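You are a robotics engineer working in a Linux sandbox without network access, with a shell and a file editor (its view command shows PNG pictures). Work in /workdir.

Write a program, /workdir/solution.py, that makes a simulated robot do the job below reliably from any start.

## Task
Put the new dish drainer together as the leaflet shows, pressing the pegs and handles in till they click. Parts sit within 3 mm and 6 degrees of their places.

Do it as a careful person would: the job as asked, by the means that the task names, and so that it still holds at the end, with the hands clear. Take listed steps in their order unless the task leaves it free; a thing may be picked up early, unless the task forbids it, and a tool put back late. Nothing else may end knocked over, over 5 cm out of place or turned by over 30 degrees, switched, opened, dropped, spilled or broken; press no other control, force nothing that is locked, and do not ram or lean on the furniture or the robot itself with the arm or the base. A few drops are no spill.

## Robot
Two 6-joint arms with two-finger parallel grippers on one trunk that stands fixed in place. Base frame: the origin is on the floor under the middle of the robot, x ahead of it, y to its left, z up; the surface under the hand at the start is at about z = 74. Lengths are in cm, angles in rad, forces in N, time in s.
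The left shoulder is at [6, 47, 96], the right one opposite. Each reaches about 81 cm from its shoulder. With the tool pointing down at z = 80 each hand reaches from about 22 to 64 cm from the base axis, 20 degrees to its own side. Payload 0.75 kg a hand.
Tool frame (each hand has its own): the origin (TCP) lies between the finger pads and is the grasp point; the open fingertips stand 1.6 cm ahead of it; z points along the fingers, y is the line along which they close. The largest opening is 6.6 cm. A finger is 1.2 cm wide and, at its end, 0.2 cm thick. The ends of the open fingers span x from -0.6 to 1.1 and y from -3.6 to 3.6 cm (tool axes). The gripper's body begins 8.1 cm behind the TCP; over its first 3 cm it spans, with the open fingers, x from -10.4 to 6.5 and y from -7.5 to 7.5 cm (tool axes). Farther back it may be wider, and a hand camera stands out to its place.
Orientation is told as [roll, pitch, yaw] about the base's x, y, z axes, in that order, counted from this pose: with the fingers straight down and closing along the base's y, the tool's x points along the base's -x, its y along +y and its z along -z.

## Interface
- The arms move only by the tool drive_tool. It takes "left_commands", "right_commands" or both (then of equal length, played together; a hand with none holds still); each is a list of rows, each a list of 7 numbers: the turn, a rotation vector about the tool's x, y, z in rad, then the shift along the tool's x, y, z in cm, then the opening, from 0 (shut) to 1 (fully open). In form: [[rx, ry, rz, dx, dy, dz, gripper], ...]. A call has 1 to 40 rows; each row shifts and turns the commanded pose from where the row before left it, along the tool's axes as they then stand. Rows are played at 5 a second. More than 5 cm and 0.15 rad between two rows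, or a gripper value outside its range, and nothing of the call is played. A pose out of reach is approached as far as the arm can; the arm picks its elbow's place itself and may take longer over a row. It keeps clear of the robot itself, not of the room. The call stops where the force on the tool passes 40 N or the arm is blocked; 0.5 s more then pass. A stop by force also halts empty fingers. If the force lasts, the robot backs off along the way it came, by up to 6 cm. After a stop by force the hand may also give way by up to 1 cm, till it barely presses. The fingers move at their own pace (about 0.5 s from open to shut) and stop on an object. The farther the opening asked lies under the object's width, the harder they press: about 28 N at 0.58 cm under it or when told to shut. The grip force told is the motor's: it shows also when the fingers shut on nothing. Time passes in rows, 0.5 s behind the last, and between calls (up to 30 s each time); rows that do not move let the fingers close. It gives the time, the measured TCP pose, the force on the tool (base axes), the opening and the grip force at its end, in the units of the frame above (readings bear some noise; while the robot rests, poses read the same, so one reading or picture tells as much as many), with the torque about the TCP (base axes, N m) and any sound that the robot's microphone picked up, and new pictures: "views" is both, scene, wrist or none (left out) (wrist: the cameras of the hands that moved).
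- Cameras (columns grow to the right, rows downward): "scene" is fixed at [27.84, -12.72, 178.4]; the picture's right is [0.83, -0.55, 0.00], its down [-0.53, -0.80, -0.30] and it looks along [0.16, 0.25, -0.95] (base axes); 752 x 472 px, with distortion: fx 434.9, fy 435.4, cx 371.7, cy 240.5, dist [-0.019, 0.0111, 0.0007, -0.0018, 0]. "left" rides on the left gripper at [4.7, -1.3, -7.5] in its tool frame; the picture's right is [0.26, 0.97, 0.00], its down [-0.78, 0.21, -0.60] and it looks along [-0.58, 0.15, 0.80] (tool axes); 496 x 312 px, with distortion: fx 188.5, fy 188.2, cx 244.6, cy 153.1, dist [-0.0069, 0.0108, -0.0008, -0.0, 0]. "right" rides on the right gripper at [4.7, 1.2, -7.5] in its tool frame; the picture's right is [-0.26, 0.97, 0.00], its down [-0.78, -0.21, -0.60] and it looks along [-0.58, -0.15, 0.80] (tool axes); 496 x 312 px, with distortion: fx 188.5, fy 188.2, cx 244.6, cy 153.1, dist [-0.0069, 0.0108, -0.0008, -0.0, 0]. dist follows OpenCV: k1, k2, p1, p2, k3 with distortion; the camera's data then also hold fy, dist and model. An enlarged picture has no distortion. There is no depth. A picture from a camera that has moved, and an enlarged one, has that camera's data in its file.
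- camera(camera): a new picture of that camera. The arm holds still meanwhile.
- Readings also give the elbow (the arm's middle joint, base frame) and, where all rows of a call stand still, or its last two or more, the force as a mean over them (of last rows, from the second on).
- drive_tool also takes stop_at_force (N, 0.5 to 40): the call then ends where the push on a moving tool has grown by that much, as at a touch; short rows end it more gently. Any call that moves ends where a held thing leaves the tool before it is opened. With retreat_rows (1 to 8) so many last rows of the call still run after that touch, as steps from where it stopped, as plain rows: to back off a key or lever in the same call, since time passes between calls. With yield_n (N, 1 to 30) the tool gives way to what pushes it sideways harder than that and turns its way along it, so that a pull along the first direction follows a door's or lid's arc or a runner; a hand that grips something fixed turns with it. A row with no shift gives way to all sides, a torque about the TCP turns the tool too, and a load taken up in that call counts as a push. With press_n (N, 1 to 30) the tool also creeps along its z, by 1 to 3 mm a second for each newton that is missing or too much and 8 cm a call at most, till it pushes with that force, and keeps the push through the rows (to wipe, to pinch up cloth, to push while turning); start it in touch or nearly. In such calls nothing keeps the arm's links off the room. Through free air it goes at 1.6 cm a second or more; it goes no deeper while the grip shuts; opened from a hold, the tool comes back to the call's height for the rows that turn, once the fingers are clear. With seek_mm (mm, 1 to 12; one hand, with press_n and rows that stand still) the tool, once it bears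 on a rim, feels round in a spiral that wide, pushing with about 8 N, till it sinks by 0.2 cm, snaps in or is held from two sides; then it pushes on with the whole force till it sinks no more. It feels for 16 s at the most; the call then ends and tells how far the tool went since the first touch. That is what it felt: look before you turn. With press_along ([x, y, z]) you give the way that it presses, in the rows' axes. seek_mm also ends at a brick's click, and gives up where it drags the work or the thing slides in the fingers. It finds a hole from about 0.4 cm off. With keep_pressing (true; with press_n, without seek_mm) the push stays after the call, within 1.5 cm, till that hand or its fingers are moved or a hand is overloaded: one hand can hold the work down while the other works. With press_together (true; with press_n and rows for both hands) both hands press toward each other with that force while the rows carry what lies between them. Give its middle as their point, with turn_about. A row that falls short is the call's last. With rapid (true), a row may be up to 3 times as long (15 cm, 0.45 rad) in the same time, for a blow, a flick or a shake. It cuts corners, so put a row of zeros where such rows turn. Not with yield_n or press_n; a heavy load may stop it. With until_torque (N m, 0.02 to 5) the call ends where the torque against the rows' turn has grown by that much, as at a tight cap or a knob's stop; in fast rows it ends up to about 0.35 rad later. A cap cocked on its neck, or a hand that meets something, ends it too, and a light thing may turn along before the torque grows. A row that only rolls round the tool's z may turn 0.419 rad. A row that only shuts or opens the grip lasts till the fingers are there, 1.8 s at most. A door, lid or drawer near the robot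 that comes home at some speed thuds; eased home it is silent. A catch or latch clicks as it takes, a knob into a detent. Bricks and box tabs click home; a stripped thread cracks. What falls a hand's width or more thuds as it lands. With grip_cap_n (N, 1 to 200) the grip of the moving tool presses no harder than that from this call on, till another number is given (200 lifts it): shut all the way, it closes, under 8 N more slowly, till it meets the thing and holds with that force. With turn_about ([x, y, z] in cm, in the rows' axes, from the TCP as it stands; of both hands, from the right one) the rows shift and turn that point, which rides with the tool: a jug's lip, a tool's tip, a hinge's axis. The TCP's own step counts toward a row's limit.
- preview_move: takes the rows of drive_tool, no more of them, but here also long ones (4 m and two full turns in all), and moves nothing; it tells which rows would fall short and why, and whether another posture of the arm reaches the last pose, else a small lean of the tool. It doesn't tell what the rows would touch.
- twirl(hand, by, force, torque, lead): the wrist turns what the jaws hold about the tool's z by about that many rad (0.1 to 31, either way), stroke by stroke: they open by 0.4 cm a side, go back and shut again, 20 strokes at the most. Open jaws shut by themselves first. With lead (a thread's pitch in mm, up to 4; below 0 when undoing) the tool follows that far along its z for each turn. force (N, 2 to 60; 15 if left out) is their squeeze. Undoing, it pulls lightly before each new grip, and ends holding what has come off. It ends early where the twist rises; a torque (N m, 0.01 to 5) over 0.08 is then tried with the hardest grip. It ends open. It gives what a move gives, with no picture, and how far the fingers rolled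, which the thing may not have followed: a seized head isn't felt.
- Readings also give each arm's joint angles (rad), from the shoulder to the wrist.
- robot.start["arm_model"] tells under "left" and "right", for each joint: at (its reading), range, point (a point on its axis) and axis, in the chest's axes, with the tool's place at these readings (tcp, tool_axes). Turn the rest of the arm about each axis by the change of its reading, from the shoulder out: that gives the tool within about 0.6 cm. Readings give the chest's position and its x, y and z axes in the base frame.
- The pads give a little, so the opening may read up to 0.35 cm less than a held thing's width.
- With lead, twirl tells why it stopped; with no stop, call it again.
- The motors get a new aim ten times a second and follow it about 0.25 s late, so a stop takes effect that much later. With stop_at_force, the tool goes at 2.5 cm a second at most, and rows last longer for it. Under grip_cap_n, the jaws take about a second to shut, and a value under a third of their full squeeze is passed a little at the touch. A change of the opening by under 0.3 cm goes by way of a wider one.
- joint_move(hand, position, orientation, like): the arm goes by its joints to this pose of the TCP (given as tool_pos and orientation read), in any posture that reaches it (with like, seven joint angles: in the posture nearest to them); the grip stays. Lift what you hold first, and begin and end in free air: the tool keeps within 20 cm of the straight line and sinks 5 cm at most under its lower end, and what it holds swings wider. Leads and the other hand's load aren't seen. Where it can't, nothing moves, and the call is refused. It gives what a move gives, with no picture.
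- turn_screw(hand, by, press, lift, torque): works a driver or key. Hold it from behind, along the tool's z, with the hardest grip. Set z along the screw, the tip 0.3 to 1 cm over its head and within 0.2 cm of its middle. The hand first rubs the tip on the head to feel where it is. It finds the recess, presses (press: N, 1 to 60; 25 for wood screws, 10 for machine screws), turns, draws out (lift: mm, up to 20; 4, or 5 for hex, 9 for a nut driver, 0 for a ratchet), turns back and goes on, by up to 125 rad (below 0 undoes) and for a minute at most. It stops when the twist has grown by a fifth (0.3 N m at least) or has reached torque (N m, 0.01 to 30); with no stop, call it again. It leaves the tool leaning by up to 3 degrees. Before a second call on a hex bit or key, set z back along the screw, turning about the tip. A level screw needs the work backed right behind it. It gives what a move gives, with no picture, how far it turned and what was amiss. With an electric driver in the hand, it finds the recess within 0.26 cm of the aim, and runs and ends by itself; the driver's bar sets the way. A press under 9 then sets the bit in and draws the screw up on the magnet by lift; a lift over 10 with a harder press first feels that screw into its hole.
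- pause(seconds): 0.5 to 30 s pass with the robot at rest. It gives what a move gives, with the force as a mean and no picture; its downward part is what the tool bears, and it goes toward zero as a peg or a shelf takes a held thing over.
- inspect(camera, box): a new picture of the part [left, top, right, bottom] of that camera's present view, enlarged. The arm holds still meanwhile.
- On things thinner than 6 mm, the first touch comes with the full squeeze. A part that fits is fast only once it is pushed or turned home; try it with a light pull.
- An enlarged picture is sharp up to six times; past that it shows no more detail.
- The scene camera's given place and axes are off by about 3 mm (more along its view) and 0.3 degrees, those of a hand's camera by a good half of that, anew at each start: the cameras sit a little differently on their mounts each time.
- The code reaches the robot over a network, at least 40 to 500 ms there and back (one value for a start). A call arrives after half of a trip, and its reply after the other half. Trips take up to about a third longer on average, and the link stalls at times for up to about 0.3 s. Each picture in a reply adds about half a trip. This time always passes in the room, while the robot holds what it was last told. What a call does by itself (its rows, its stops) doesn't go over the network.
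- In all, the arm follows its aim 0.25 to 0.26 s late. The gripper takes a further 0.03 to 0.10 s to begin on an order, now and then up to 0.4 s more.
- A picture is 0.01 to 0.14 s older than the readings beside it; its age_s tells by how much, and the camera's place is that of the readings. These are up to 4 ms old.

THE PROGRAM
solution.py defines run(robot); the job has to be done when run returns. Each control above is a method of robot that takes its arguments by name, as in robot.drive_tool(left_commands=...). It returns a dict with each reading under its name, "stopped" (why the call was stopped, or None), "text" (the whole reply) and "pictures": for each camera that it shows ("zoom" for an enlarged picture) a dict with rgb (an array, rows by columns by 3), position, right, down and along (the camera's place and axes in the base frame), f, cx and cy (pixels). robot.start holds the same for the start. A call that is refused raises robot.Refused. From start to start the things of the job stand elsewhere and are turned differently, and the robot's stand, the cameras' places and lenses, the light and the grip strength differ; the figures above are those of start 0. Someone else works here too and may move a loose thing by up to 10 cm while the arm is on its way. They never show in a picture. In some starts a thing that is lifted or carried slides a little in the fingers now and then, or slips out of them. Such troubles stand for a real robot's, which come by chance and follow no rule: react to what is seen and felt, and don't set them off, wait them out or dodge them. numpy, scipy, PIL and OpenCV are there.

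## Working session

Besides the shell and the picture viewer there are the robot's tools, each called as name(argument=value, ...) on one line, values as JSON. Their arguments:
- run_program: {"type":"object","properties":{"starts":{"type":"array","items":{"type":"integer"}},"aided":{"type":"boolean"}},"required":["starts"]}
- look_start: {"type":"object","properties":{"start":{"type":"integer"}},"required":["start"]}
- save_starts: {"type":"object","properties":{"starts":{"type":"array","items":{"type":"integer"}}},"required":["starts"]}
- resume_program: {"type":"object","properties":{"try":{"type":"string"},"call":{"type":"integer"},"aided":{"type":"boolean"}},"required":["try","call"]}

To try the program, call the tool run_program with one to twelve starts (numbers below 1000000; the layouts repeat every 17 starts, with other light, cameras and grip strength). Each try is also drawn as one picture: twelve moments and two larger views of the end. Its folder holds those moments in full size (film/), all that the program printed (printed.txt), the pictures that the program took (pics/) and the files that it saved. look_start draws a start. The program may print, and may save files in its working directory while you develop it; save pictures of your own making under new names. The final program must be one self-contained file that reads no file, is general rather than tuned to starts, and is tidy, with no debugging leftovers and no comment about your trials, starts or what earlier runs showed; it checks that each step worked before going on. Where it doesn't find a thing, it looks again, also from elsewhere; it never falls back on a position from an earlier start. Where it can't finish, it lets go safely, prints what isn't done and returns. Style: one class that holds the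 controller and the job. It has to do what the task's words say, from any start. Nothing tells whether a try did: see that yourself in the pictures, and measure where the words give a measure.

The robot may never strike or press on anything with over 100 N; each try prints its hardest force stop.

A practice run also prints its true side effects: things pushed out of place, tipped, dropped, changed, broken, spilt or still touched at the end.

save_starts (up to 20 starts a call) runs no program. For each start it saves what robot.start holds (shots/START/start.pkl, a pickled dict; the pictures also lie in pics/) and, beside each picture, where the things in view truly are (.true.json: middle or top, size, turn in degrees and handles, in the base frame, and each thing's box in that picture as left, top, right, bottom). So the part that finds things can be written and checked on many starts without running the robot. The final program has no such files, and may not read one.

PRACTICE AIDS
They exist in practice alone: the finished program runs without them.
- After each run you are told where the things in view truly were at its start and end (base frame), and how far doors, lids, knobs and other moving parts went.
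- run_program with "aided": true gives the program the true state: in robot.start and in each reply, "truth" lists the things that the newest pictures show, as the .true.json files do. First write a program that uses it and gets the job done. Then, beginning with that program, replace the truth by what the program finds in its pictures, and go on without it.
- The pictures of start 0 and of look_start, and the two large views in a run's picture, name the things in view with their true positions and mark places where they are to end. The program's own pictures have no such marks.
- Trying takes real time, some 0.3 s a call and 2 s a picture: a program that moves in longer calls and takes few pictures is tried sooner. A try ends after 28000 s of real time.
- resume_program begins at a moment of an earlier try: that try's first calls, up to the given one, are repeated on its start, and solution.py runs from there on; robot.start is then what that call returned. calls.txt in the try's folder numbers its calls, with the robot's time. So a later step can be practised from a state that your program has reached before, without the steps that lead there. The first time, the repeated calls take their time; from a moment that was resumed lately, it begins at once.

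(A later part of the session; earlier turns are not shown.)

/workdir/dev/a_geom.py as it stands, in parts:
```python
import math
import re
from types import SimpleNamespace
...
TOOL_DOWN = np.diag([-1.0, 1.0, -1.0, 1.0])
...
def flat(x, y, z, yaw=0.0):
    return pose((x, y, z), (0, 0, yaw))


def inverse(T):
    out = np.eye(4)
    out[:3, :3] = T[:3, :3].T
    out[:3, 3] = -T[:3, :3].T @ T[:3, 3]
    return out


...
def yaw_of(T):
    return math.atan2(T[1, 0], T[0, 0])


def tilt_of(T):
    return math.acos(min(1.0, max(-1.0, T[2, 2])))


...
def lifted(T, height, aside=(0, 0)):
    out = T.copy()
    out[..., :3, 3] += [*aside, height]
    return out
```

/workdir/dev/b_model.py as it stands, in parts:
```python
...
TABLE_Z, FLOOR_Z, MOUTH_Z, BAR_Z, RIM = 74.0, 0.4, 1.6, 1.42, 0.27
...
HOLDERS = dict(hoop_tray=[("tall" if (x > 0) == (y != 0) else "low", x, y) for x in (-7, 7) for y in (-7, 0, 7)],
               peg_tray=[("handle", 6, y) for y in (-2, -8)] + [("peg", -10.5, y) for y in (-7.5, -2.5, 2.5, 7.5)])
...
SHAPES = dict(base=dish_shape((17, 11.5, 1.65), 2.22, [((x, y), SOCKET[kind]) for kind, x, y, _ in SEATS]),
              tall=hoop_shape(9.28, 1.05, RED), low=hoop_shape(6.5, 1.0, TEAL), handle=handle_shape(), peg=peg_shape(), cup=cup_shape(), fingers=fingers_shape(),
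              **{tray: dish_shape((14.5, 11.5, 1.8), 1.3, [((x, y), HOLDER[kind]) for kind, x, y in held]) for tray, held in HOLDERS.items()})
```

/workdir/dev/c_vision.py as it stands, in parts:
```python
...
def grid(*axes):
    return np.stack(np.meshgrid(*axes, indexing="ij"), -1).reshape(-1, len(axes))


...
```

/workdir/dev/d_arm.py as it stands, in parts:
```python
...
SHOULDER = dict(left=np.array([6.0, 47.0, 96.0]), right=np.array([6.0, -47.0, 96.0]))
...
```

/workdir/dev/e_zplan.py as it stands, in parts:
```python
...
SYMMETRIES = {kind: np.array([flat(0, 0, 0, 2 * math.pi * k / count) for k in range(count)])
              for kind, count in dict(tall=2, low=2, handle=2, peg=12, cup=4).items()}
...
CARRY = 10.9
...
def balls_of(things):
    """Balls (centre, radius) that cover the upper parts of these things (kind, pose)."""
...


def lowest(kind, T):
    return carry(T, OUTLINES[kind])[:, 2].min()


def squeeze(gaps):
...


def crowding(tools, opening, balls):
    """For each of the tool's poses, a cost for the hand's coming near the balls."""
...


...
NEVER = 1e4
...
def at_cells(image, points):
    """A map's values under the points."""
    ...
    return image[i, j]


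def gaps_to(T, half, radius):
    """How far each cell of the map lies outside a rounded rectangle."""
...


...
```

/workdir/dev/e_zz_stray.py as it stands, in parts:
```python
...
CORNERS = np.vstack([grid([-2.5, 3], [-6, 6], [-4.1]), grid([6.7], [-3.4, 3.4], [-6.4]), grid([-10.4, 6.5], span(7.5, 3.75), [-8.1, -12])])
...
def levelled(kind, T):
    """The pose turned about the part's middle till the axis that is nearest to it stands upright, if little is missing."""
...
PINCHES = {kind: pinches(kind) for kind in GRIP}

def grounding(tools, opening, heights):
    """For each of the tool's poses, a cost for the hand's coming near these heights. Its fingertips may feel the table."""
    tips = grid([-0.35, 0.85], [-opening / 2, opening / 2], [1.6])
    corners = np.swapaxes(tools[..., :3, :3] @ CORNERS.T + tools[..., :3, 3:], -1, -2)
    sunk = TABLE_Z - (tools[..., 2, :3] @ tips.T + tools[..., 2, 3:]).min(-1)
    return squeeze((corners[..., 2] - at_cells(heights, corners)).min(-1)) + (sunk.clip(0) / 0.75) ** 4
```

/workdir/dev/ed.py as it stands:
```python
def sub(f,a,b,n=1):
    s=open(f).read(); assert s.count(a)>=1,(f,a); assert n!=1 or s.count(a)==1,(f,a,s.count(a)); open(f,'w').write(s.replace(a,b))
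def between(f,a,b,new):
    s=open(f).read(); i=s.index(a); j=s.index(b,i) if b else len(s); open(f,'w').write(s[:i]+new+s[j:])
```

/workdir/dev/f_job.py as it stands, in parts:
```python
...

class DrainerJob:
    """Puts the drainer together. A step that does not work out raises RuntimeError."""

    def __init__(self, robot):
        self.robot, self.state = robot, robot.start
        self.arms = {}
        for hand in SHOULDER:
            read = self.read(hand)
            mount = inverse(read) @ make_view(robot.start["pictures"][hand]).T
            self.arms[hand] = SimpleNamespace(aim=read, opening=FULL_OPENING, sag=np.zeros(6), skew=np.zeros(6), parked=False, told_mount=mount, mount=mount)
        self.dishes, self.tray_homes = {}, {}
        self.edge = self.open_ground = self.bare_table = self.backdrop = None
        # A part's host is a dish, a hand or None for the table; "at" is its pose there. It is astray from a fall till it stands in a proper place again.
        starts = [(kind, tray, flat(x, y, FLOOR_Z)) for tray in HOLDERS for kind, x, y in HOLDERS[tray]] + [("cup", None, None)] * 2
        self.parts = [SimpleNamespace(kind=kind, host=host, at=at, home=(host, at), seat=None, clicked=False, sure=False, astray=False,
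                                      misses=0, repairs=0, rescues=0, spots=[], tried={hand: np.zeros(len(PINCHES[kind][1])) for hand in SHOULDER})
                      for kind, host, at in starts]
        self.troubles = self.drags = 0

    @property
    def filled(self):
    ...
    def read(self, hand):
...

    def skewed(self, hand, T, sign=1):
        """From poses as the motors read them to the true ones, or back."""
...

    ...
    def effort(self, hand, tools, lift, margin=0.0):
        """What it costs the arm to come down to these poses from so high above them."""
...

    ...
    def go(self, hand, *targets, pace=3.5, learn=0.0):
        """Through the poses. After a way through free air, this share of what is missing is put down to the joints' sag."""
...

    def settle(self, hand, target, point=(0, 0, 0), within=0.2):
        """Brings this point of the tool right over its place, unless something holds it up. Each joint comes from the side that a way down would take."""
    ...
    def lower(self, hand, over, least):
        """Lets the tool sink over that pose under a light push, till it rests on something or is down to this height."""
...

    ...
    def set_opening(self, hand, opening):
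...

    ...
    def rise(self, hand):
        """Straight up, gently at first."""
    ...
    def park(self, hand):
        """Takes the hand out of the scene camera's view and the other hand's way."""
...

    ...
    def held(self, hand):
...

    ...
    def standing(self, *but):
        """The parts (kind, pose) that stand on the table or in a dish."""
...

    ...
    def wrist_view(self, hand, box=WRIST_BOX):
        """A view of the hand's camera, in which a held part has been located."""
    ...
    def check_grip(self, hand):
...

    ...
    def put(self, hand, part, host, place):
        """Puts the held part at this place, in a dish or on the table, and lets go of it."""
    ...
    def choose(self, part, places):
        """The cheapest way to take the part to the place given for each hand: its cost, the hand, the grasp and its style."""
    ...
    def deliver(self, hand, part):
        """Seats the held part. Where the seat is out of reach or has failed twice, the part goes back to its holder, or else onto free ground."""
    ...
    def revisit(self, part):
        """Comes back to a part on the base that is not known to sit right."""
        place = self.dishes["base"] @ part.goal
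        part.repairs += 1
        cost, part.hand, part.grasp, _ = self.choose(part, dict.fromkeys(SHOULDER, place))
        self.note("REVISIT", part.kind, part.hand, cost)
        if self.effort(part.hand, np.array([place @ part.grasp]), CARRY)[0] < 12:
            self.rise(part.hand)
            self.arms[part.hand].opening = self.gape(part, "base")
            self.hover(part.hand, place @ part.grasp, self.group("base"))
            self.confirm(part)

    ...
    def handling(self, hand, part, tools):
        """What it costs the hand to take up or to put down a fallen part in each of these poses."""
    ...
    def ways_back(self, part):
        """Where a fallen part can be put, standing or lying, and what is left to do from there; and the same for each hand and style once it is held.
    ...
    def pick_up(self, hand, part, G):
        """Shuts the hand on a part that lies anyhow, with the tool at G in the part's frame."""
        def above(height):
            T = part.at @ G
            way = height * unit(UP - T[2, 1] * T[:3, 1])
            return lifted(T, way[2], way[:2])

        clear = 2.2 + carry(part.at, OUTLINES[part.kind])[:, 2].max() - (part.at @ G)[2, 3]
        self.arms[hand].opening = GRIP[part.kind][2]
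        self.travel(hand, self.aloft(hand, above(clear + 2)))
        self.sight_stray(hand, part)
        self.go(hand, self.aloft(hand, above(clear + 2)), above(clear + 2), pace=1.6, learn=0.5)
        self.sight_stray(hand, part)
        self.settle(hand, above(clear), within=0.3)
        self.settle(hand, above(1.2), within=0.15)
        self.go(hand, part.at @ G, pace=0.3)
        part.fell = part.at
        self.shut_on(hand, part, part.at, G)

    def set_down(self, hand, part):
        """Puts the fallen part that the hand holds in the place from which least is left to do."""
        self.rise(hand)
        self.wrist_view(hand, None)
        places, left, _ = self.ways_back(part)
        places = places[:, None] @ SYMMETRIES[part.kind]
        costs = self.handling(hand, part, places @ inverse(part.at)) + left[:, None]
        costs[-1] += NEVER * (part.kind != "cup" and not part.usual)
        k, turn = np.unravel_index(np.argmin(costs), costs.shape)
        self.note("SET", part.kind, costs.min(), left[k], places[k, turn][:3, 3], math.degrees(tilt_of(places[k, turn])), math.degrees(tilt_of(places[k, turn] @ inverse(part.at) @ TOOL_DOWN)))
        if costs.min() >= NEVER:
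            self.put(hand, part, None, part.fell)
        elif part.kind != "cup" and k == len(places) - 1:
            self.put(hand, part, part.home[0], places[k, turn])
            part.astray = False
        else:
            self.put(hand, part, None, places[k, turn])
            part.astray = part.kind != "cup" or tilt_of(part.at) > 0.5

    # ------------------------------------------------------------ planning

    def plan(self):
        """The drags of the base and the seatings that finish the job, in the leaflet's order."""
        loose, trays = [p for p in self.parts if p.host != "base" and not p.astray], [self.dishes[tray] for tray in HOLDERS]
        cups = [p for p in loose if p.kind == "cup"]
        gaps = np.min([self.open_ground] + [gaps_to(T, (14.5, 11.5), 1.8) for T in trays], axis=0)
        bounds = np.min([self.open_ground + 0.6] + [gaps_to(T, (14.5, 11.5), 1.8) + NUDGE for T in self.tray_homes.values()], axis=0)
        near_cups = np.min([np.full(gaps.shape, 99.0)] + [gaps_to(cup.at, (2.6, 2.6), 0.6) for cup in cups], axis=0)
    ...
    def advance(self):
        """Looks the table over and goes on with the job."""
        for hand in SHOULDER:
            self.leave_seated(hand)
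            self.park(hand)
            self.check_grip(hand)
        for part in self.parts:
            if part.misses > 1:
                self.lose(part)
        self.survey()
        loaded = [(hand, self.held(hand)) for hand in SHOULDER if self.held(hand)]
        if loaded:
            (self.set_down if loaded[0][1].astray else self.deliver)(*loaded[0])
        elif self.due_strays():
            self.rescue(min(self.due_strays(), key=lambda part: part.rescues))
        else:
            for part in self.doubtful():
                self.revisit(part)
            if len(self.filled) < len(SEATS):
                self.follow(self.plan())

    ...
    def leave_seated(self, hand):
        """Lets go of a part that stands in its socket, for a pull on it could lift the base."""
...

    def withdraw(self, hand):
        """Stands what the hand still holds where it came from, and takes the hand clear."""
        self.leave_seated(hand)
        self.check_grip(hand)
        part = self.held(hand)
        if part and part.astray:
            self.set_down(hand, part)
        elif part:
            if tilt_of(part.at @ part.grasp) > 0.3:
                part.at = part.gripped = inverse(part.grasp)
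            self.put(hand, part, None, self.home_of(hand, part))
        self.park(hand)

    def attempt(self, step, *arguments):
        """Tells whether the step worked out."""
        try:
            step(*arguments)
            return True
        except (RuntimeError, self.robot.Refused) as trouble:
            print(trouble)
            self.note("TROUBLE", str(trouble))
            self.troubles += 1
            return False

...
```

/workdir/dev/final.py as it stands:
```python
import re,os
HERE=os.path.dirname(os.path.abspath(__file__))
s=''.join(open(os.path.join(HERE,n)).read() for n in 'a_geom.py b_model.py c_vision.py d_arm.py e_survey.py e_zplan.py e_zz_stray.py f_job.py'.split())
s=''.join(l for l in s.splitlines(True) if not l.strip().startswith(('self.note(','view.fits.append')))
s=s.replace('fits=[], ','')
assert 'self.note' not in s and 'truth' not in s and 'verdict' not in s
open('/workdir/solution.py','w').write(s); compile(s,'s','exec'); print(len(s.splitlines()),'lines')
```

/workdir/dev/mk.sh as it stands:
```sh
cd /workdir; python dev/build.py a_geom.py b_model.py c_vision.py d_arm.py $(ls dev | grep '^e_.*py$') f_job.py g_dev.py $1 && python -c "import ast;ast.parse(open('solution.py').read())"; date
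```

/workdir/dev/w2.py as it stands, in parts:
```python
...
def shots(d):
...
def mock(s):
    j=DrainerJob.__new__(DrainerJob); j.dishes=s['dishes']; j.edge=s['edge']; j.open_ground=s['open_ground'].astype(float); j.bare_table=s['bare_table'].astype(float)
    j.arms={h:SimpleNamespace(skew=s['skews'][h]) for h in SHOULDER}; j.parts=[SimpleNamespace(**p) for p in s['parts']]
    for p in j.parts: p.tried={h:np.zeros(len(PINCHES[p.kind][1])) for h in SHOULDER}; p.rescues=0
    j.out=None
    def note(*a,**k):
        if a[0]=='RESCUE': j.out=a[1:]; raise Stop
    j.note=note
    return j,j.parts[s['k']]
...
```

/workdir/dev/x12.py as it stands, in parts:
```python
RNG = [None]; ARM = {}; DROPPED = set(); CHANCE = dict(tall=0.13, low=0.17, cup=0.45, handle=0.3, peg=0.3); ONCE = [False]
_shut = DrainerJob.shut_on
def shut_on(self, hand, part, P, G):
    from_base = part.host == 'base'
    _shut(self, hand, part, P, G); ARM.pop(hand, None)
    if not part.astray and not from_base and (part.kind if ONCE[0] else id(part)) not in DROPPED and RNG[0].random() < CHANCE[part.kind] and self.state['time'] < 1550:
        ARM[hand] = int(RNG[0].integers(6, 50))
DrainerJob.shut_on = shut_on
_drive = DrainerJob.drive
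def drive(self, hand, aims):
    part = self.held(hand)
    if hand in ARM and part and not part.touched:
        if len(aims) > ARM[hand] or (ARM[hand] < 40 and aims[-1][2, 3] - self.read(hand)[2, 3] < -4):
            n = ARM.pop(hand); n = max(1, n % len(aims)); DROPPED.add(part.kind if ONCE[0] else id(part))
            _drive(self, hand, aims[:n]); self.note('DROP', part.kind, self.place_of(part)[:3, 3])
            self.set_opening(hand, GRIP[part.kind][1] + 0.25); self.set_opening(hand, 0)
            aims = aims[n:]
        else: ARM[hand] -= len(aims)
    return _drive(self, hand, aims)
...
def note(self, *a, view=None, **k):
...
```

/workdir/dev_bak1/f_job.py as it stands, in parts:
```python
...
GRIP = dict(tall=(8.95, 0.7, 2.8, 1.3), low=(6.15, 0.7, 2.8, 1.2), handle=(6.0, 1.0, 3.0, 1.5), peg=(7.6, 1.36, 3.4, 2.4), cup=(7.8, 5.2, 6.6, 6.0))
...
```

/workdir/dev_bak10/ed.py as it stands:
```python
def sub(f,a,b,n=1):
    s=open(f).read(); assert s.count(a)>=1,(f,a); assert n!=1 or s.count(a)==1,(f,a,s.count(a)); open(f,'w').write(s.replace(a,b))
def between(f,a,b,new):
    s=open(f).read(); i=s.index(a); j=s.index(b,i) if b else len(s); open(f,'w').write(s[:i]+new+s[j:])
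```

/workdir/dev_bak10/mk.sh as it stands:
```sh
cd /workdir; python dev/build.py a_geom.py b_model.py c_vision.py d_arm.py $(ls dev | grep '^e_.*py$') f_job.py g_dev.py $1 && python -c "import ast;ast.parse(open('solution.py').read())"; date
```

```bash
cd /workdir/dev; grep -n "^NEVER\|NEVER =" *.py | head; python - <<'E'
from ed import *
f='f_job.py'
sub('a_geom.py','import math\n','import itertools\nimport math\n')
sub('e_zz_stray.py','''def grounding(tools, opening, heights):
    """For each of the tool's poses, a cost for the hand's coming near these heights. Its fingertips may feel the table."""
    tips = grid([-0.35, 0.85], [-opening / 2, opening / 2], [1.6])
    corners = np.swapaxes(tools[..., :3, :3] @ CORNERS.T + tools[..., :3, 3:], -1, -2)
    sunk = TABLE_Z - (tools[..., 2, :3] @ tips.T + tools[..., 2, 3:]).min(-1)
    return squeeze((corners[..., 2] - at_cells(heights, corners)).min(-1)) + (sunk.clip(0) / 0.75) ** 4
''','''def overreach(tools, opening, z):
    """For each of the tool's poses, how far the fingertips would reach under this height."""
    tips = grid([-0.35, 0.85], [-opening / 2, opening / 2], [1.6])
    return np.maximum(0, z - (tools[..., 2, :3] @ tips.T + tools[..., 2, 3:]).min(-1))


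def grounding(tools, opening, heights):
    """For each of the tool's poses, a cost for the hand's coming near these heights. Its fingertips may feel the table."""
    corners = np.swapaxes(tools[..., :3, :3] @ CORNERS.T + tools[..., :3, 3:], -1, -2)
    return squeeze((corners[..., 2] - at_cells(heights, corners)).min(-1)) + (overreach(tools, opening, TABLE_Z) / 0.75) ** 4
''')
sub(f,'''        self.settle(hand, above(1.2), within=0.15)
        self.go(hand, part.at @ G, pace=0.3)
        part.fell = part.at
''','''        spare = overreach(part.at @ G, GRIP[part.kind][2], TABLE_Z + FLOOR_Z)
        self.settle(hand, above(spare + 1.2), within=0.15)
        self.go(hand, above(spare + 0.2), pace=0.3)
        self.lower(hand, above(0), above(0.15)[2, 3])
''')
between(f,'    def set_down(self','    # ------------------------------------------------------------ planning','''    def set_down(self, hand, part):
        """Puts the held part on free ground, where least is left to do; failing that, where it was taken up."""
        part.astray, part.goal = True, None
        self.rise(hand)
        self.wrist_view(hand, None)
        places, left, _ = self.ways_back(part)
        places = places[:, None] @ SYMMETRIES[part.kind]
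        costs = self.handling(hand, part, places @ inverse(part.at)) + np.minimum(left, 40)[:, None]
        place = places[np.unravel_index(np.argmin(costs), costs.shape)] if costs.min() < NEVER else part.source
        self.note("SET", part.kind, costs.min(), place[:3, 3], math.degrees(tilt_of(place)), math.degrees(tilt_of(place @ inverse(part.at) @ TOOL_DOWN)))
        part.spots.append(place[:2, 3])
        self.put(hand, part, None, place)

''')
sub(f,'''            (self.set_down if loaded[0][1].astray else self.deliver)(*loaded[0])
''','''            self.deliver(*loaded[0])
''')
between(f,'    def withdraw(self','    def attempt(self','''    def withdraw(self, hand):
        """Puts down what the hand still holds, and takes the hand clear."""
        self.leave_seated(hand)
        self.check_grip(hand)
        if self.held(hand):
            self.set_down(hand, self.held(hand))
        self.park(hand)

''')
between(f,"        # A part's host is a dish","        self.troubles = self.drags = 0\n\n    @property",'''        self.parts = [new_part(kind, tray, flat(x, y, FLOOR_Z)) for tray in HOLDERS for kind, x, y in HOLDERS[tray]]
        self.parts += [new_part("cup", None, None) for _ in range(2)]
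''')
sub(f,'''class DrainerJob:
''','''def new_part(kind, host, at):
    """What is kept track of for a part."""
    return SimpleNamespace(
        kind=kind, home=(host, at),
        host=host, at=at,                     # the dish or hand that has it (None: the table) and its pose there
        astray=False, spots=[],               # whether it has fallen and is in no proper place yet; where it was put down since
        seat=None, goal=None,                 # its seat, and its pose there on the base
        clicked=False, sure=False,            # whether its catch has taken, and whether it was seen to sit right
        hand=None, grasp=None, usual=True,    # the last grasp, and whether that is fit to seat it
        source=None, gripped=None,            # where it was taken up, and how it first lay in the fingers
        touched=False,                        # whether it has met anything since
        misses=0, unseen=0, rounds=0, repairs=0, rescues=0, tried={hand: np.zeros(len(PINCHES[kind][1])) for hand in SHOULDER})


class DrainerJob:
''')
sub('x12.py','''            self.set_opening(hand, GRIP[part.kind][1] + 0.25); self.set_opening(hand, 0)
            aims = aims[n:]
''','''            self.set_opening(hand, GRIP[part.kind][1] + 0.25); self.set_opening(hand, 0)
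            self.arms[hand].aim = self.read(hand); raise RuntimeError('dropped by the harness')
''')
sub('x12.py','''            n = ARM.pop(hand); n = max(1, n % len(aims)); DROPPED.add(part.kind if ONCE[0] else id(part))
''','''            n = ARM.pop(hand); n = max(1, n % len(aims))
            if lowest(part.kind, self.skewed(hand, aims[n - 1]) @ part.at) < TABLE_Z + 2.5:
                ARM[hand] = 8; return _drive(self, hand, aims)
            DROPPED.add(part.kind if ONCE[0] else id(part))
''')
sub('w2.py',"p.rescues=0","p.rescues=0; p.spots=[]; p.seat=getattr(p,'seat',None)")
sub('w2.py',"    j.out=None","    j.out=None; j.troubles=0")
E
cd ..; python dev/final.py; python dev/lint.py; cat dev/lint.py | head -40; grep -n "home_of\|\.fell" dev/f_job.py
```

```text
e_zplan.py:62:NEVER = 1e4
2147 lines
unused cost in revisit
unused globals {'_'}
unused methods {'__init__'}
unread attrs set()
unknown attrs set()
import ast,sys,builtins,re
src=open('/workdir/solution.py').read(); tree=ast.parse(src)
glob={n.id for s in tree.body for n in ast.walk(s) if isinstance(n,ast.Name) and isinstance(n.ctx,ast.Store) and not isinstance(s,(ast.FunctionDef,ast.ClassDef))}
for s in tree.body:
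    if isinstance(s,(ast.FunctionDef,ast.ClassDef)): glob.add(s.name)
    if isinstance(s,(ast.Import,ast.ImportFrom)): glob|={(a.asname or a.name).split('.')[0] for a in s.names}
funcs=[s for s in tree.body if isinstance(s,ast.FunctionDef)]+[m for s in tree.body if isinstance(s,ast.ClassDef) for m in s.body if isinstance(m,ast.FunctionDef)]
for f in funcs:
    st={n.id for n in ast.walk(f) if isinstance(n,ast.Name) and isinstance(n.ctx,ast.Store)}
    args={a.arg for n in ast.walk(f) if isinstance(n,ast.arguments) for a in n.args+n.kwonlyargs+[x for x in(n.vararg,n.kwarg) if x]}
    inner={n.name for n in ast.walk(f) if isinstance(n,ast.FunctionDef)}|{n.name for n in ast.walk(f) if isinstance(n,ast.ExceptHandler)}
    ld={n.id for n in ast.walk(f) if isinstance(n,ast.Name) and isinstance(n.ctx,ast.Load)}
    for u in ld-st-args-inner-glob-set(dir(builtins)): print('undefined',u,'in',f.name)
    for u in (st|args)-ld-{'_','self'}: print('unused',u,'in',f.name)
allld={n.id for n in ast.walk(tree) if isinstance(n,ast.Name) and isinstance(n.ctx,ast.Load)}
print('unused globals',glob-allld-{'run'})
ald={n.attr for n in ast.walk(tree) if isinstance(n,ast.Attribute) and isinstance(n.ctx,ast.Load)}
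meth={m.name:m for s in tree.body if isinstance(s,ast.ClassDef) for m in s.body if isinstance(m,ast.FunctionDef)}
print('unused methods',set(meth)-ald)
ast_={n.attr for n in ast.walk(tree) if isinstance(n,ast.Attribute) and isinstance(n.ctx,ast.Store)}|{k.arg for n in ast.walk(tree) if isinstance(n,ast.Call) and getattr(n.func,'id','')=='SimpleNamespace' for k in n.keywords}
print('unread attrs',ast_-ald)
print('unknown attrs',{(n.value.id,n.attr) for n in ast.walk(tree) if isinstance(n,ast.Attribute) and getattr(n.value,'id','') in('self','part','arm','view','p','cup','move') and n.attr not in ast_|set(meth)})
fd={f.name:f for f in tree.body if isinstance(f,ast.FunctionDef)}
for n in ast.walk(tree):
    if isinstance(n,ast.Call) and not any(isinstance(a,ast.Starred) for a in n.args):
        if isinstance(n.func,ast.Attribute) and getattr(n.func.value,'id','')=='self' and n.func.attr in meth: f=meth[n.func.attr]; k=1
        elif getattr(n.func,'id','') in fd: f=fd[n.func.id]; k=0
        else: continue
        c=len(n.args)+len(n.keywords)+k; a=f.args
        if c<len(a.args)-len(a.defaults) or (c>len(a.args) and not a.vararg and not a.kwarg): print('arity',f.name,n.lineno)
```

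```bash
cd /workdir/dev; python - <<'E'
from ed import *
f='f_job.py'
sub(f,'''        cost, part.hand, part.grasp, _ = self.choose(part, dict.fromkeys(SHOULDER, place))
        self.note("REVISIT", part.kind, part.hand, cost)
''','''        part.hand, part.grasp = self.choose(part, dict.fromkeys(SHOULDER, place))[1:3]
        self.note("REVISIT", part.kind, part.hand)
''')
E
cd ..; python dev/final.py; python dev/lint.py; sh dev/mk.sh x12.py; timeout 560 python dev/w2.py '038*'
```

```text
2147 lines
unused globals {'_'}
unused methods {'__init__'}
unread attrs set()
unknown attrs set()
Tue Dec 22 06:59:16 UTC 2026
100 low [37.6   4.82 79.  ] 1 ('low', 'right', np.float64(3.019440830095541), 8, 21.854822888799063) 6.3s
100 cup [ 43.69 -24.41  78.93] 2 ('cup', 'right', np.float64(1.0006625937412985), 0, 2.0862063444184344) 6.3s
100 cup [ 43.49 -30.29  77.29] 83 ('cup', 'right', np.float64(2.1507299033722123), 22, 20.456965372860914) 6.1s
100 peg [30.14 10.48 74.87] 90 ('peg', 'right', np.float64(10005.182643908816), 6, 60.00000000000002) 17.3s
100 peg [30.17 10.4  75.18] 85 ('peg', 'right', np.float64(10003.603083482254), 9, 63.668585415122585) 17.1s
100 peg [30.07 10.38 75.28] 83 ('peg', 'right', np.float64(10003.670818724368), 9, 63.663462346473196) 17.2s
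100 peg [27.46  6.37 75.48] 96 ('peg', 'right', np.float64(10003.964772643034), 22, 63.678903367282985) 17.2s
101 tall [41.27 18.29 78.53] 1 ('tall', 'left', np.float64(0.8431277936327153), 2, 6.207687570828843) 6.8s
101 cup [42.7   1.61 77.99] 88 ('cup', 'right', np.float64(3.70750561712703), 30, 27.537466534616744) 6.0s
101 cup [55.73 17.47 76.64] 90 ('cup', 'left', np.float64(1.996340800955428), 25, 45.40625976615973) 5.8s
101 handle [ 49.82 -19.37  77.29] 0 ('handle', 'right', np.float64(0.6403215855524705), 0, 11.86061055765409) 7.0s
101 cup [44.34 11.91 79.22] 3 ('cup', 'left', np.float64(0.5057098476825571), 0, 3.3009443892884445) 6.6s
101 peg [35.9  -1.72 75.62] 104 ('peg', 'right', np.float64(7.9938547815008985), 30, 12.141686187858653) 19.2s
101 peg [35.87 -1.89 75.78] 85 ('peg', 'right', np.float64(10015.799360716414), 29, 154.22287839271425) 18.8s
102 tall [28.62 10.42 76.25] 84 ('tall', 'left', np.float64(10.881093787685293), 75, 29.397361073956663) 4.7s
102 tall [36.72 30.4  74.54] 92 ('tall', 'left', np.float64(9.3316911934744), 55, 24.282738803121344) 4.8s
103 low [47.33 -0.75 79.29] 42 ('low', 'right', np.float64(28.62550167710088), 1, 34.664599568740385) 7.8s
103 low [ 59.89 -56.05  77.18] 1 ('low', 'right', np.float64(3.6844467049901057), 11, 29.8549237124628) 7.0s
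103 low [ 62.34 -53.45  75.03] 95 ('low', 'right', np.float64(6.763868743888407), 58, 4.8413967989398765) 7.2s
103 low [ 53.76 -53.59  74.98] 89 ('low', 'right', np.float64(5.755690846752793), 64, 37.587338611672834) 7.5s
103 low [ 53.76 -53.5   74.99] 90 ('low', 'right', np.float64(5.854227857219041), 64, 37.965254296799195) 7.3s
103 low [ 47.75 -55.86  74.91] 90 ('low', 'right', np.float64(5.409075490881231), 52, 33.016111238951105) 7.3s
104 low [44.06 16.69 77.35] 45 ('low', 'left', np.float64(4.214778915494382), 42, 13.182983729011912) 7.9s
104 low [58.09 17.91 77.12] 2 ('low', 'left', np.float64(0.9277881356614271), 4, 14.526637937406258) 7.3s
104 low [42.12 12.24 77.87] 28 ('low', 'left', np.float64(5.368776144323645), 34, 28.694155995852867) 7.7s
104 low [42.3  11.73 77.44] 21 ('low', 'left', np.float64(4.888920761122032), 34, 36.49345798526899) 7.5s
104 low [58.97 29.68 77.1 ] 0 ('low', 'left', np.float64(0.6396344058859506), 3, 11.662682830414237) 7.2s
104 peg [49.75 -8.04 75.88] 95 ('peg', 'right', np.float64(4.6595171528617145), 21, 27.506861616405793) 18.6s
104 peg [ 53.41 -40.    75.16] 85 ('peg', 'right', np.float64(2.499947502285874), 25, 45.83055231861385) 17.8s
104 peg [ 49.94 -37.85  75.4 ] 91 ('peg', 'right', np.float64(2.500117304259505), 11, 36.669320027641426) 17.9s
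104 peg [ 44.82 -34.85  79.21] 0 ('peg', 'right', np.float64(0.5000294059395117), 0, 0.4393993569983922) 18.5s
105 tall [54.78 21.5  75.98] 77 ('tall', 'left', np.float64(3.8301698757354874), 32, 15.098538720560182) 9.1s
105 tall [38.88 52.07 78.75] 1 ('tall', 'left', np.float64(0.5002615495529962), 0, 1.2815694065612298) 9.7s
107 tall [56.87 19.11 76.36] 81 ('tall', 'left', np.float64(2.630995977764867), 33, 28.650544865820258) 5.1s
107 tall [43.35 51.33 78.66] 2 ('tall', 'left', np.float64(0.6433023058249716), 3, 10.597887662239666) 4.6s
107 low [50.92 27.06 77.53] 13 ('low', 'left', np.float64(0.5236469567327512), 0, 12.560573413386841) 4.6s
107 cup [ 60.95 -12.52  77.73] 104 ('cup', 'right', np.float64(8.04589262730575), 28, 31.96236639847304) 5.0s
107 cup [ 60.96 -12.48  77.75] 104 ('cup', 'right', np.float64(7.895183995557362), 28, 32.38145029939467) 4.9s
107 cup [ 60.93 -12.44  77.75] 104 ('cup', 'right', np.float64(7.868530068747003), 28, 32.20497825732977) 5.1s
107 cup [ 60.98 -12.5   77.74] 104 ('cup', 'right', np.float64(7.878724192129643), 28, 32.19737572487445) 5.1s
107 cup [ 60.94 -12.5   77.75] 104 ('cup', 'right', np.float64(7.940607443769342), 28, 32.12317095019292) 4.8s
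108 cup [47.84 -5.34 78.4 ] 113 ('cup', 'right', np.float64(4.60614580689941), 15, 6.0313709506400075) 6.2s
108 cup [ 50.42 -44.48  76.65] 90 ('cup', 'right', np.float64(2.0035905573042756), 9, 28.00121449497719) 5.9s
108 cup [ 42.44 -43.16  76.68] 91 ('cup', 'right', np.float64(2.005746923662562), 9, 28.266725710904886) 6.2s
109 cup [ 39.58 -48.51  76.72] 91 ('cup', 'right', np.float64(2.1757321574493087), 14, 46.496616961234984) 5.3s
109 cup [50.81 -9.91 77.21] 89 ('cup', 'right', np.float64(5.467072193686613), 32, 6.619780219297211) 5.2s
109 cup [ 37.24 -34.93  76.73] 88 ('cup', 'right', np.float64(2.580311558040858), 14, 44.33155341785354) 5.0s
109 cup [ 47.43 -40.47  78.7 ] 1 ('cup', 'right', np.float64(1.0000934383563052), 0, 0.7832740757113489) 5.9s
110 low [37.06 31.59 75.61] 75 ('low', 'left', np.float64(3.697465278512077), 44, 25.599787461845665) 3.8s
110 low [56.98 10.79 77.1 ] 0 ('low', 'left', np.float64(1.0391735948256198), 6, 20.845240240620395) 3.7s
110 low [43.88 11.09 77.63] 47 ('low', 'left', np.float64(26.956334937895058), 82, 3.646804152791783) 4.0s
110 low [43.85 11.08 77.6 ] 48 ('low', 'left', np.float64(27.002447385572907), 82, 4.357896557156768) 4.0s
110 low [43.76 11.1  77.64] 48 ('low', 'left', np.float64(26.944223409217244), 82, 4.067215784213588) 3.9s
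110 low [43.7  11.08 77.62] 48 ('low', 'left', np.float64(26.969247158346494), 82, 4.304081840387573) 4.1s
110 low [43.71 11.08 77.59] 48 ('low', 'left', np.float64(26.973683065825185), 82, 4.368114652803859) 3.7s
111 tall [34.68  5.22 80.17] 1 ('tall', 'left', np.float64(0.5114199280126613), 0, 0.6721696486749261) 5.7s
111 low [42.43  8.31 76.17] 88 ('low', 'right', np.float64(9.742385626072604), 48, 18.42575736724409) 6.0s
111 low [36.02 57.41 74.5 ] 94 ('low', 'left', np.float64(4.409361786032142), 27, 4.051886025083233) 5.5s
111 low [36.01 57.44 74.51] 94 ('low', 'left', np.float64(4.439047528639891), 27, 3.7065577408442554) 5.3s
111 low [37.49 56.23 74.9 ] 92 ('low', 'left', np.float64(2.786465217328608), 34, 39.56659182010757) 5.5s
```

```bash
cd /workdir; cat > dev/w5.py <<'E'
exec(open('/workdir/dev/w2.py').read().split("if __name__")[0])
d=glob.glob('/workdir/runs/'+sys.argv[1])[0]
S=[s for s in shots(d) if s['tag']=='ways' and s['parts'][s['k']]['host'] is None and s['parts'][s['k']]['kind']==sys.argv[2]]
s=S[int(sys.argv[3])]; j,p=mock(s); p.at=lifted(p.at,max(0,TABLE_Z-lowest(p.kind,p.at)))
print(p.at, j.dishes['base'][:2,3], math.degrees(yaw_of(j.dishes['base'])), j.edge)
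print([(k,T[:2,3]) for k,T in j.standing(p)])
if p.kind=='peg' and tilt_of(p.at)>1.3: p.at=levelled('peg',p.at)
pl,left,on=j.ways_back(p)
print('left',np.sort(left)[:5])
for h in SHOULDER:
    tools=p.at@PINCHES[p.kind][0]
    hd=j.handling(h,p,tools)
    print(h,'onward',on[h].round(1)); print('picks',hd.min(1).round(1))
    heights = np.max([(2 - 2 * j.open_ground) * (j.open_ground < 0)] + [2.0 * (gaps_to(T, SHAPES[name].edges[:, :2].max(0), 1.6) < 0.5) for name, T in j.dishes.items()], axis=0)
    print('ground',grounding(tools,GRIP[p.kind][2],TABLE_Z+heights).min(1).round(1))
    print('effort',np.maximum(j.effort(h,tools,0),j.effort(h,tools,CARRY+2)).min(1).round(1))
    print('crowd',crowding(tools,GRIP[p.kind][2],balls_of(j.standing(p))).min(1).round(1))
E
python dev/w5.py '038*100' peg 0; grep -E "DROP|RESCUE|SET|TROUBLE|VERDICT" runs/038*100/log.txt | cut -c1-170
```

```text
[[ 0.   -0.87 -0.5  32.48]
 [ 0.    0.5  -0.87 14.53]
 [ 1.    0.    0.   74.87]
 [ 0.    0.    0.    1.  ]] [42.62 -0.75] -30.31502237219379 23.25
[('low', array([47.07,  1.51])), ('tall', array([34.55,  8.83])), ('low', array([44.57,  2.97])), ('tall', array([39.56,  5.9 ])), ('low', array([42.06,  4.44])), ('tall', array([37.06,  7.37])), ('handle', array([55.74, -8.42])), ('handle', array([29.5 ,  6.92])), ('peg', array([ 35.04, -34.28])), ('peg', array([ 35.03, -29.28])), ('peg', array([ 35.01, -24.28])), ('cup', array([50.92, -5.37])), ('cup', array([54.46,  0.67]))]
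left [0.5 0.5 0.5 0.5 0.5]
left onward [    3.5     3.7     4.      3.6     4.1     4.7     4.7     4.4     4.4     3.1     2.7     2.4     2.4     2.3     2.4     6.7     5.4     4.7     4.7     4.5     4.5     4.5     3.1     2.5
     2.4     2.3     2.3 10001.     11.4     6.2     6.4     6.      4.8]
picks [10000. 10000. 10000. 10000. 10000. 10000. 10000. 10000. 10000. 10000. 10000. 10000. 10000. 10000. 10000. 10000. 10000. 10000. 10000. 10000. 10000. 10000. 10000. 10000. 10000. 10000. 10000. 10000.
 10000. 10000. 10000. 10000. 10000.]
ground [115.1 140.7 124.4  88.6  36.1   0.    0.    0.    0.    0.    0.    0.3   0.   25.   24.2   0.    0.    0.    0.    0.    0.    0.    0.    0.3  23.3  25.   38.2  38.2  25.    0.    0.    0.    0. ]
effort [2073.8 1274.3  204.2   57.5    2.6    0.     0.     0.     0.     0.     0.     0.     0.     0.     0.     0.     0.     0.     0.     0.     0.     0.     0.     0.     0.     0.     0.     0.
    0.     0.     0.     0.     0. ]
crowd [0.4 0.3 0.3 0.  0.  0.  0.  0.  0.  0.  0.  0.  0.  0.  0.  0.4 0.4 0.4 0.4 0.4 0.4 0.4 0.4 0.4 0.4 0.4 0.4 0.  0.  0.  0.  0.1 0.1]
right onward [    0.5     0.6     0.9     1.5     2.8     4.      4.      4.1     4.1     2.4     2.4     2.3     2.3     2.2     2.2     4.1     4.1     4.      4.      4.1     4.1     3.      2.4     2.3
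     2.3     2.2     2.2 10001.      4.3     4.1     4.1     4.      4. ]
picks [10000. 10000. 10000. 10000. 10000. 10000. 10000. 10000. 10000. 10000. 10000. 10000. 10000. 10000. 10000. 10000. 10000. 10000. 10000. 10000. 10000. 10000. 10000. 10000. 10000. 10000. 10000. 10000.
 10000. 10000. 10000. 10000. 10000.]
ground [115.1 140.7 124.4  88.6  36.1   0.    0.    0.    0.    0.    0.    0.3   0.   25.   24.2   0.    0.    0.    0.    0.    0.    0.    0.    0.3  23.3  25.   38.2  38.2  25.    0.    0.    0.    0. ]
effort [260.6 186.  123.   85.7  64.7  12.2  12.3   0.    0.8   0.2   1.1   1.4   1.9  29.6   4.4 126.3 114.   12.1  12.2   0.    2.9   0.1   0.2   0.1   0.1   2.7   3.1 636.8 599.  219.5 200.8  29.2  24.6]
crowd [0.4 0.3 0.3 0.  0.  0.  0.  0.  0.  0.  0.  0.  0.  0.  0.  0.4 0.4 0.4 0.4 0.4 0.4 0.4 0.4 0.4 0.4 0.4 0.4 0.  0.  0.  0.  0.1 0.1]
382/178 DROP low [38.4   5.11 77.31] 
386/182 TROUBLE the low hoop has slipped out of the fingers 
413/192 RESCUE low left 5.14 5 13.38 
451/207 SET low 0.04 0.00 [52.56 34.03 74.4 ] 0.00 15.60 
654/293 DROP cup [ 43.26 -24.12  86.4 ] 
662/297 TROUBLE the cup has slipped out of the fingers 
688/305 RESCUE cup right 1.00 0 2.09 
720/319 SET cup 0.00 0.00 [ 48.  -26.5  74.3] 0.00 0.39 
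919/397 DROP cup [ 38.19 -29.28  86.77] 
925/401 TROUBLE the cup has slipped out of the fingers 
946/408 RESCUE cup right 1.99 20 20.46 
977/421 SET cup 0.40 0.00 [ 48.  -26.5  74.3] 0.00 63.05 
1337/573 DROP peg [ 34.24 -39.57  86.34] 
1343/577 TROUBLE the peg has slipped out of the fingers 
1490/630 RESCUE peg right 10005.61 6 60.00 
1490/630 TROUBLE the fallen peg cannot be picked up 
1540/642 RESCUE peg right 10004.25 23 65.51 
1540/642 TROUBLE the fallen peg cannot be picked up 
1589/654 RESCUE peg right 10014.03 13 46.59 
1589/654 TROUBLE the fallen peg cannot be picked up 
1918/757 TROUBLE the fallen peg is not in sight 
2178/852 RESCUE peg right 10003.97 21 51.22 
2178/852 TROUBLE the fallen peg cannot be picked up 
2202/853 END 10 VERDICT [('peg', np.float64(23.56), -0.0, 0), ('peg', np.float64(19.31), -0.0, 0), ('peg', np.float64(17.15), -0.0, 0), ('peg', np.float64(17.86), -0.0, 0
```

```bash
cd /workdir/dev; python - <<'E'
from ed import *
sub('x12.py',"""    if not part.astray and not from_base and (part.kind if ONCE[0] else id(part)) not in DROPPED and RNG[0].random() < CHANCE[part.kind] and self.state['time'] < 1550:
""","""    if not PICKS: PICKS.extend(self.parts[k] for k in RNG[0].choice(14, 2, replace=False))
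    if not part.astray and not from_base and id(part) not in DROPPED and any(part is p for p in PICKS) and self.state['time'] < 1500:
""")
sub('x12.py',"RNG = [None]; ARM","PICKS = []; RNG = [None]; ARM")
sub('x12.py',"> 1950","> 1720")
E
cd ..; sh dev/mk.sh x12.py; cp -r dev dev_bak11; grep -n "PICKS" solution.py | cut -c1-160
```

```text
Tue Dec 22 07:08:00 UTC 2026
2292:PICKS = []; RNG = [None]; ARM = {}; DROPPED = set(); CHANCE = dict(tall=0.13, low=0.17, cup=0.45, handle=0.3, peg=0.3); ONCE = [False]
2297:    if not PICKS: PICKS.extend(self.parts[k] for k in RNG[0].choice(14, 2, replace=False))
2298:    if not part.astray and not from_base and id(part) not in DROPPED and any(part is p for p in PICKS) and self.state['time'] < 1500:
```

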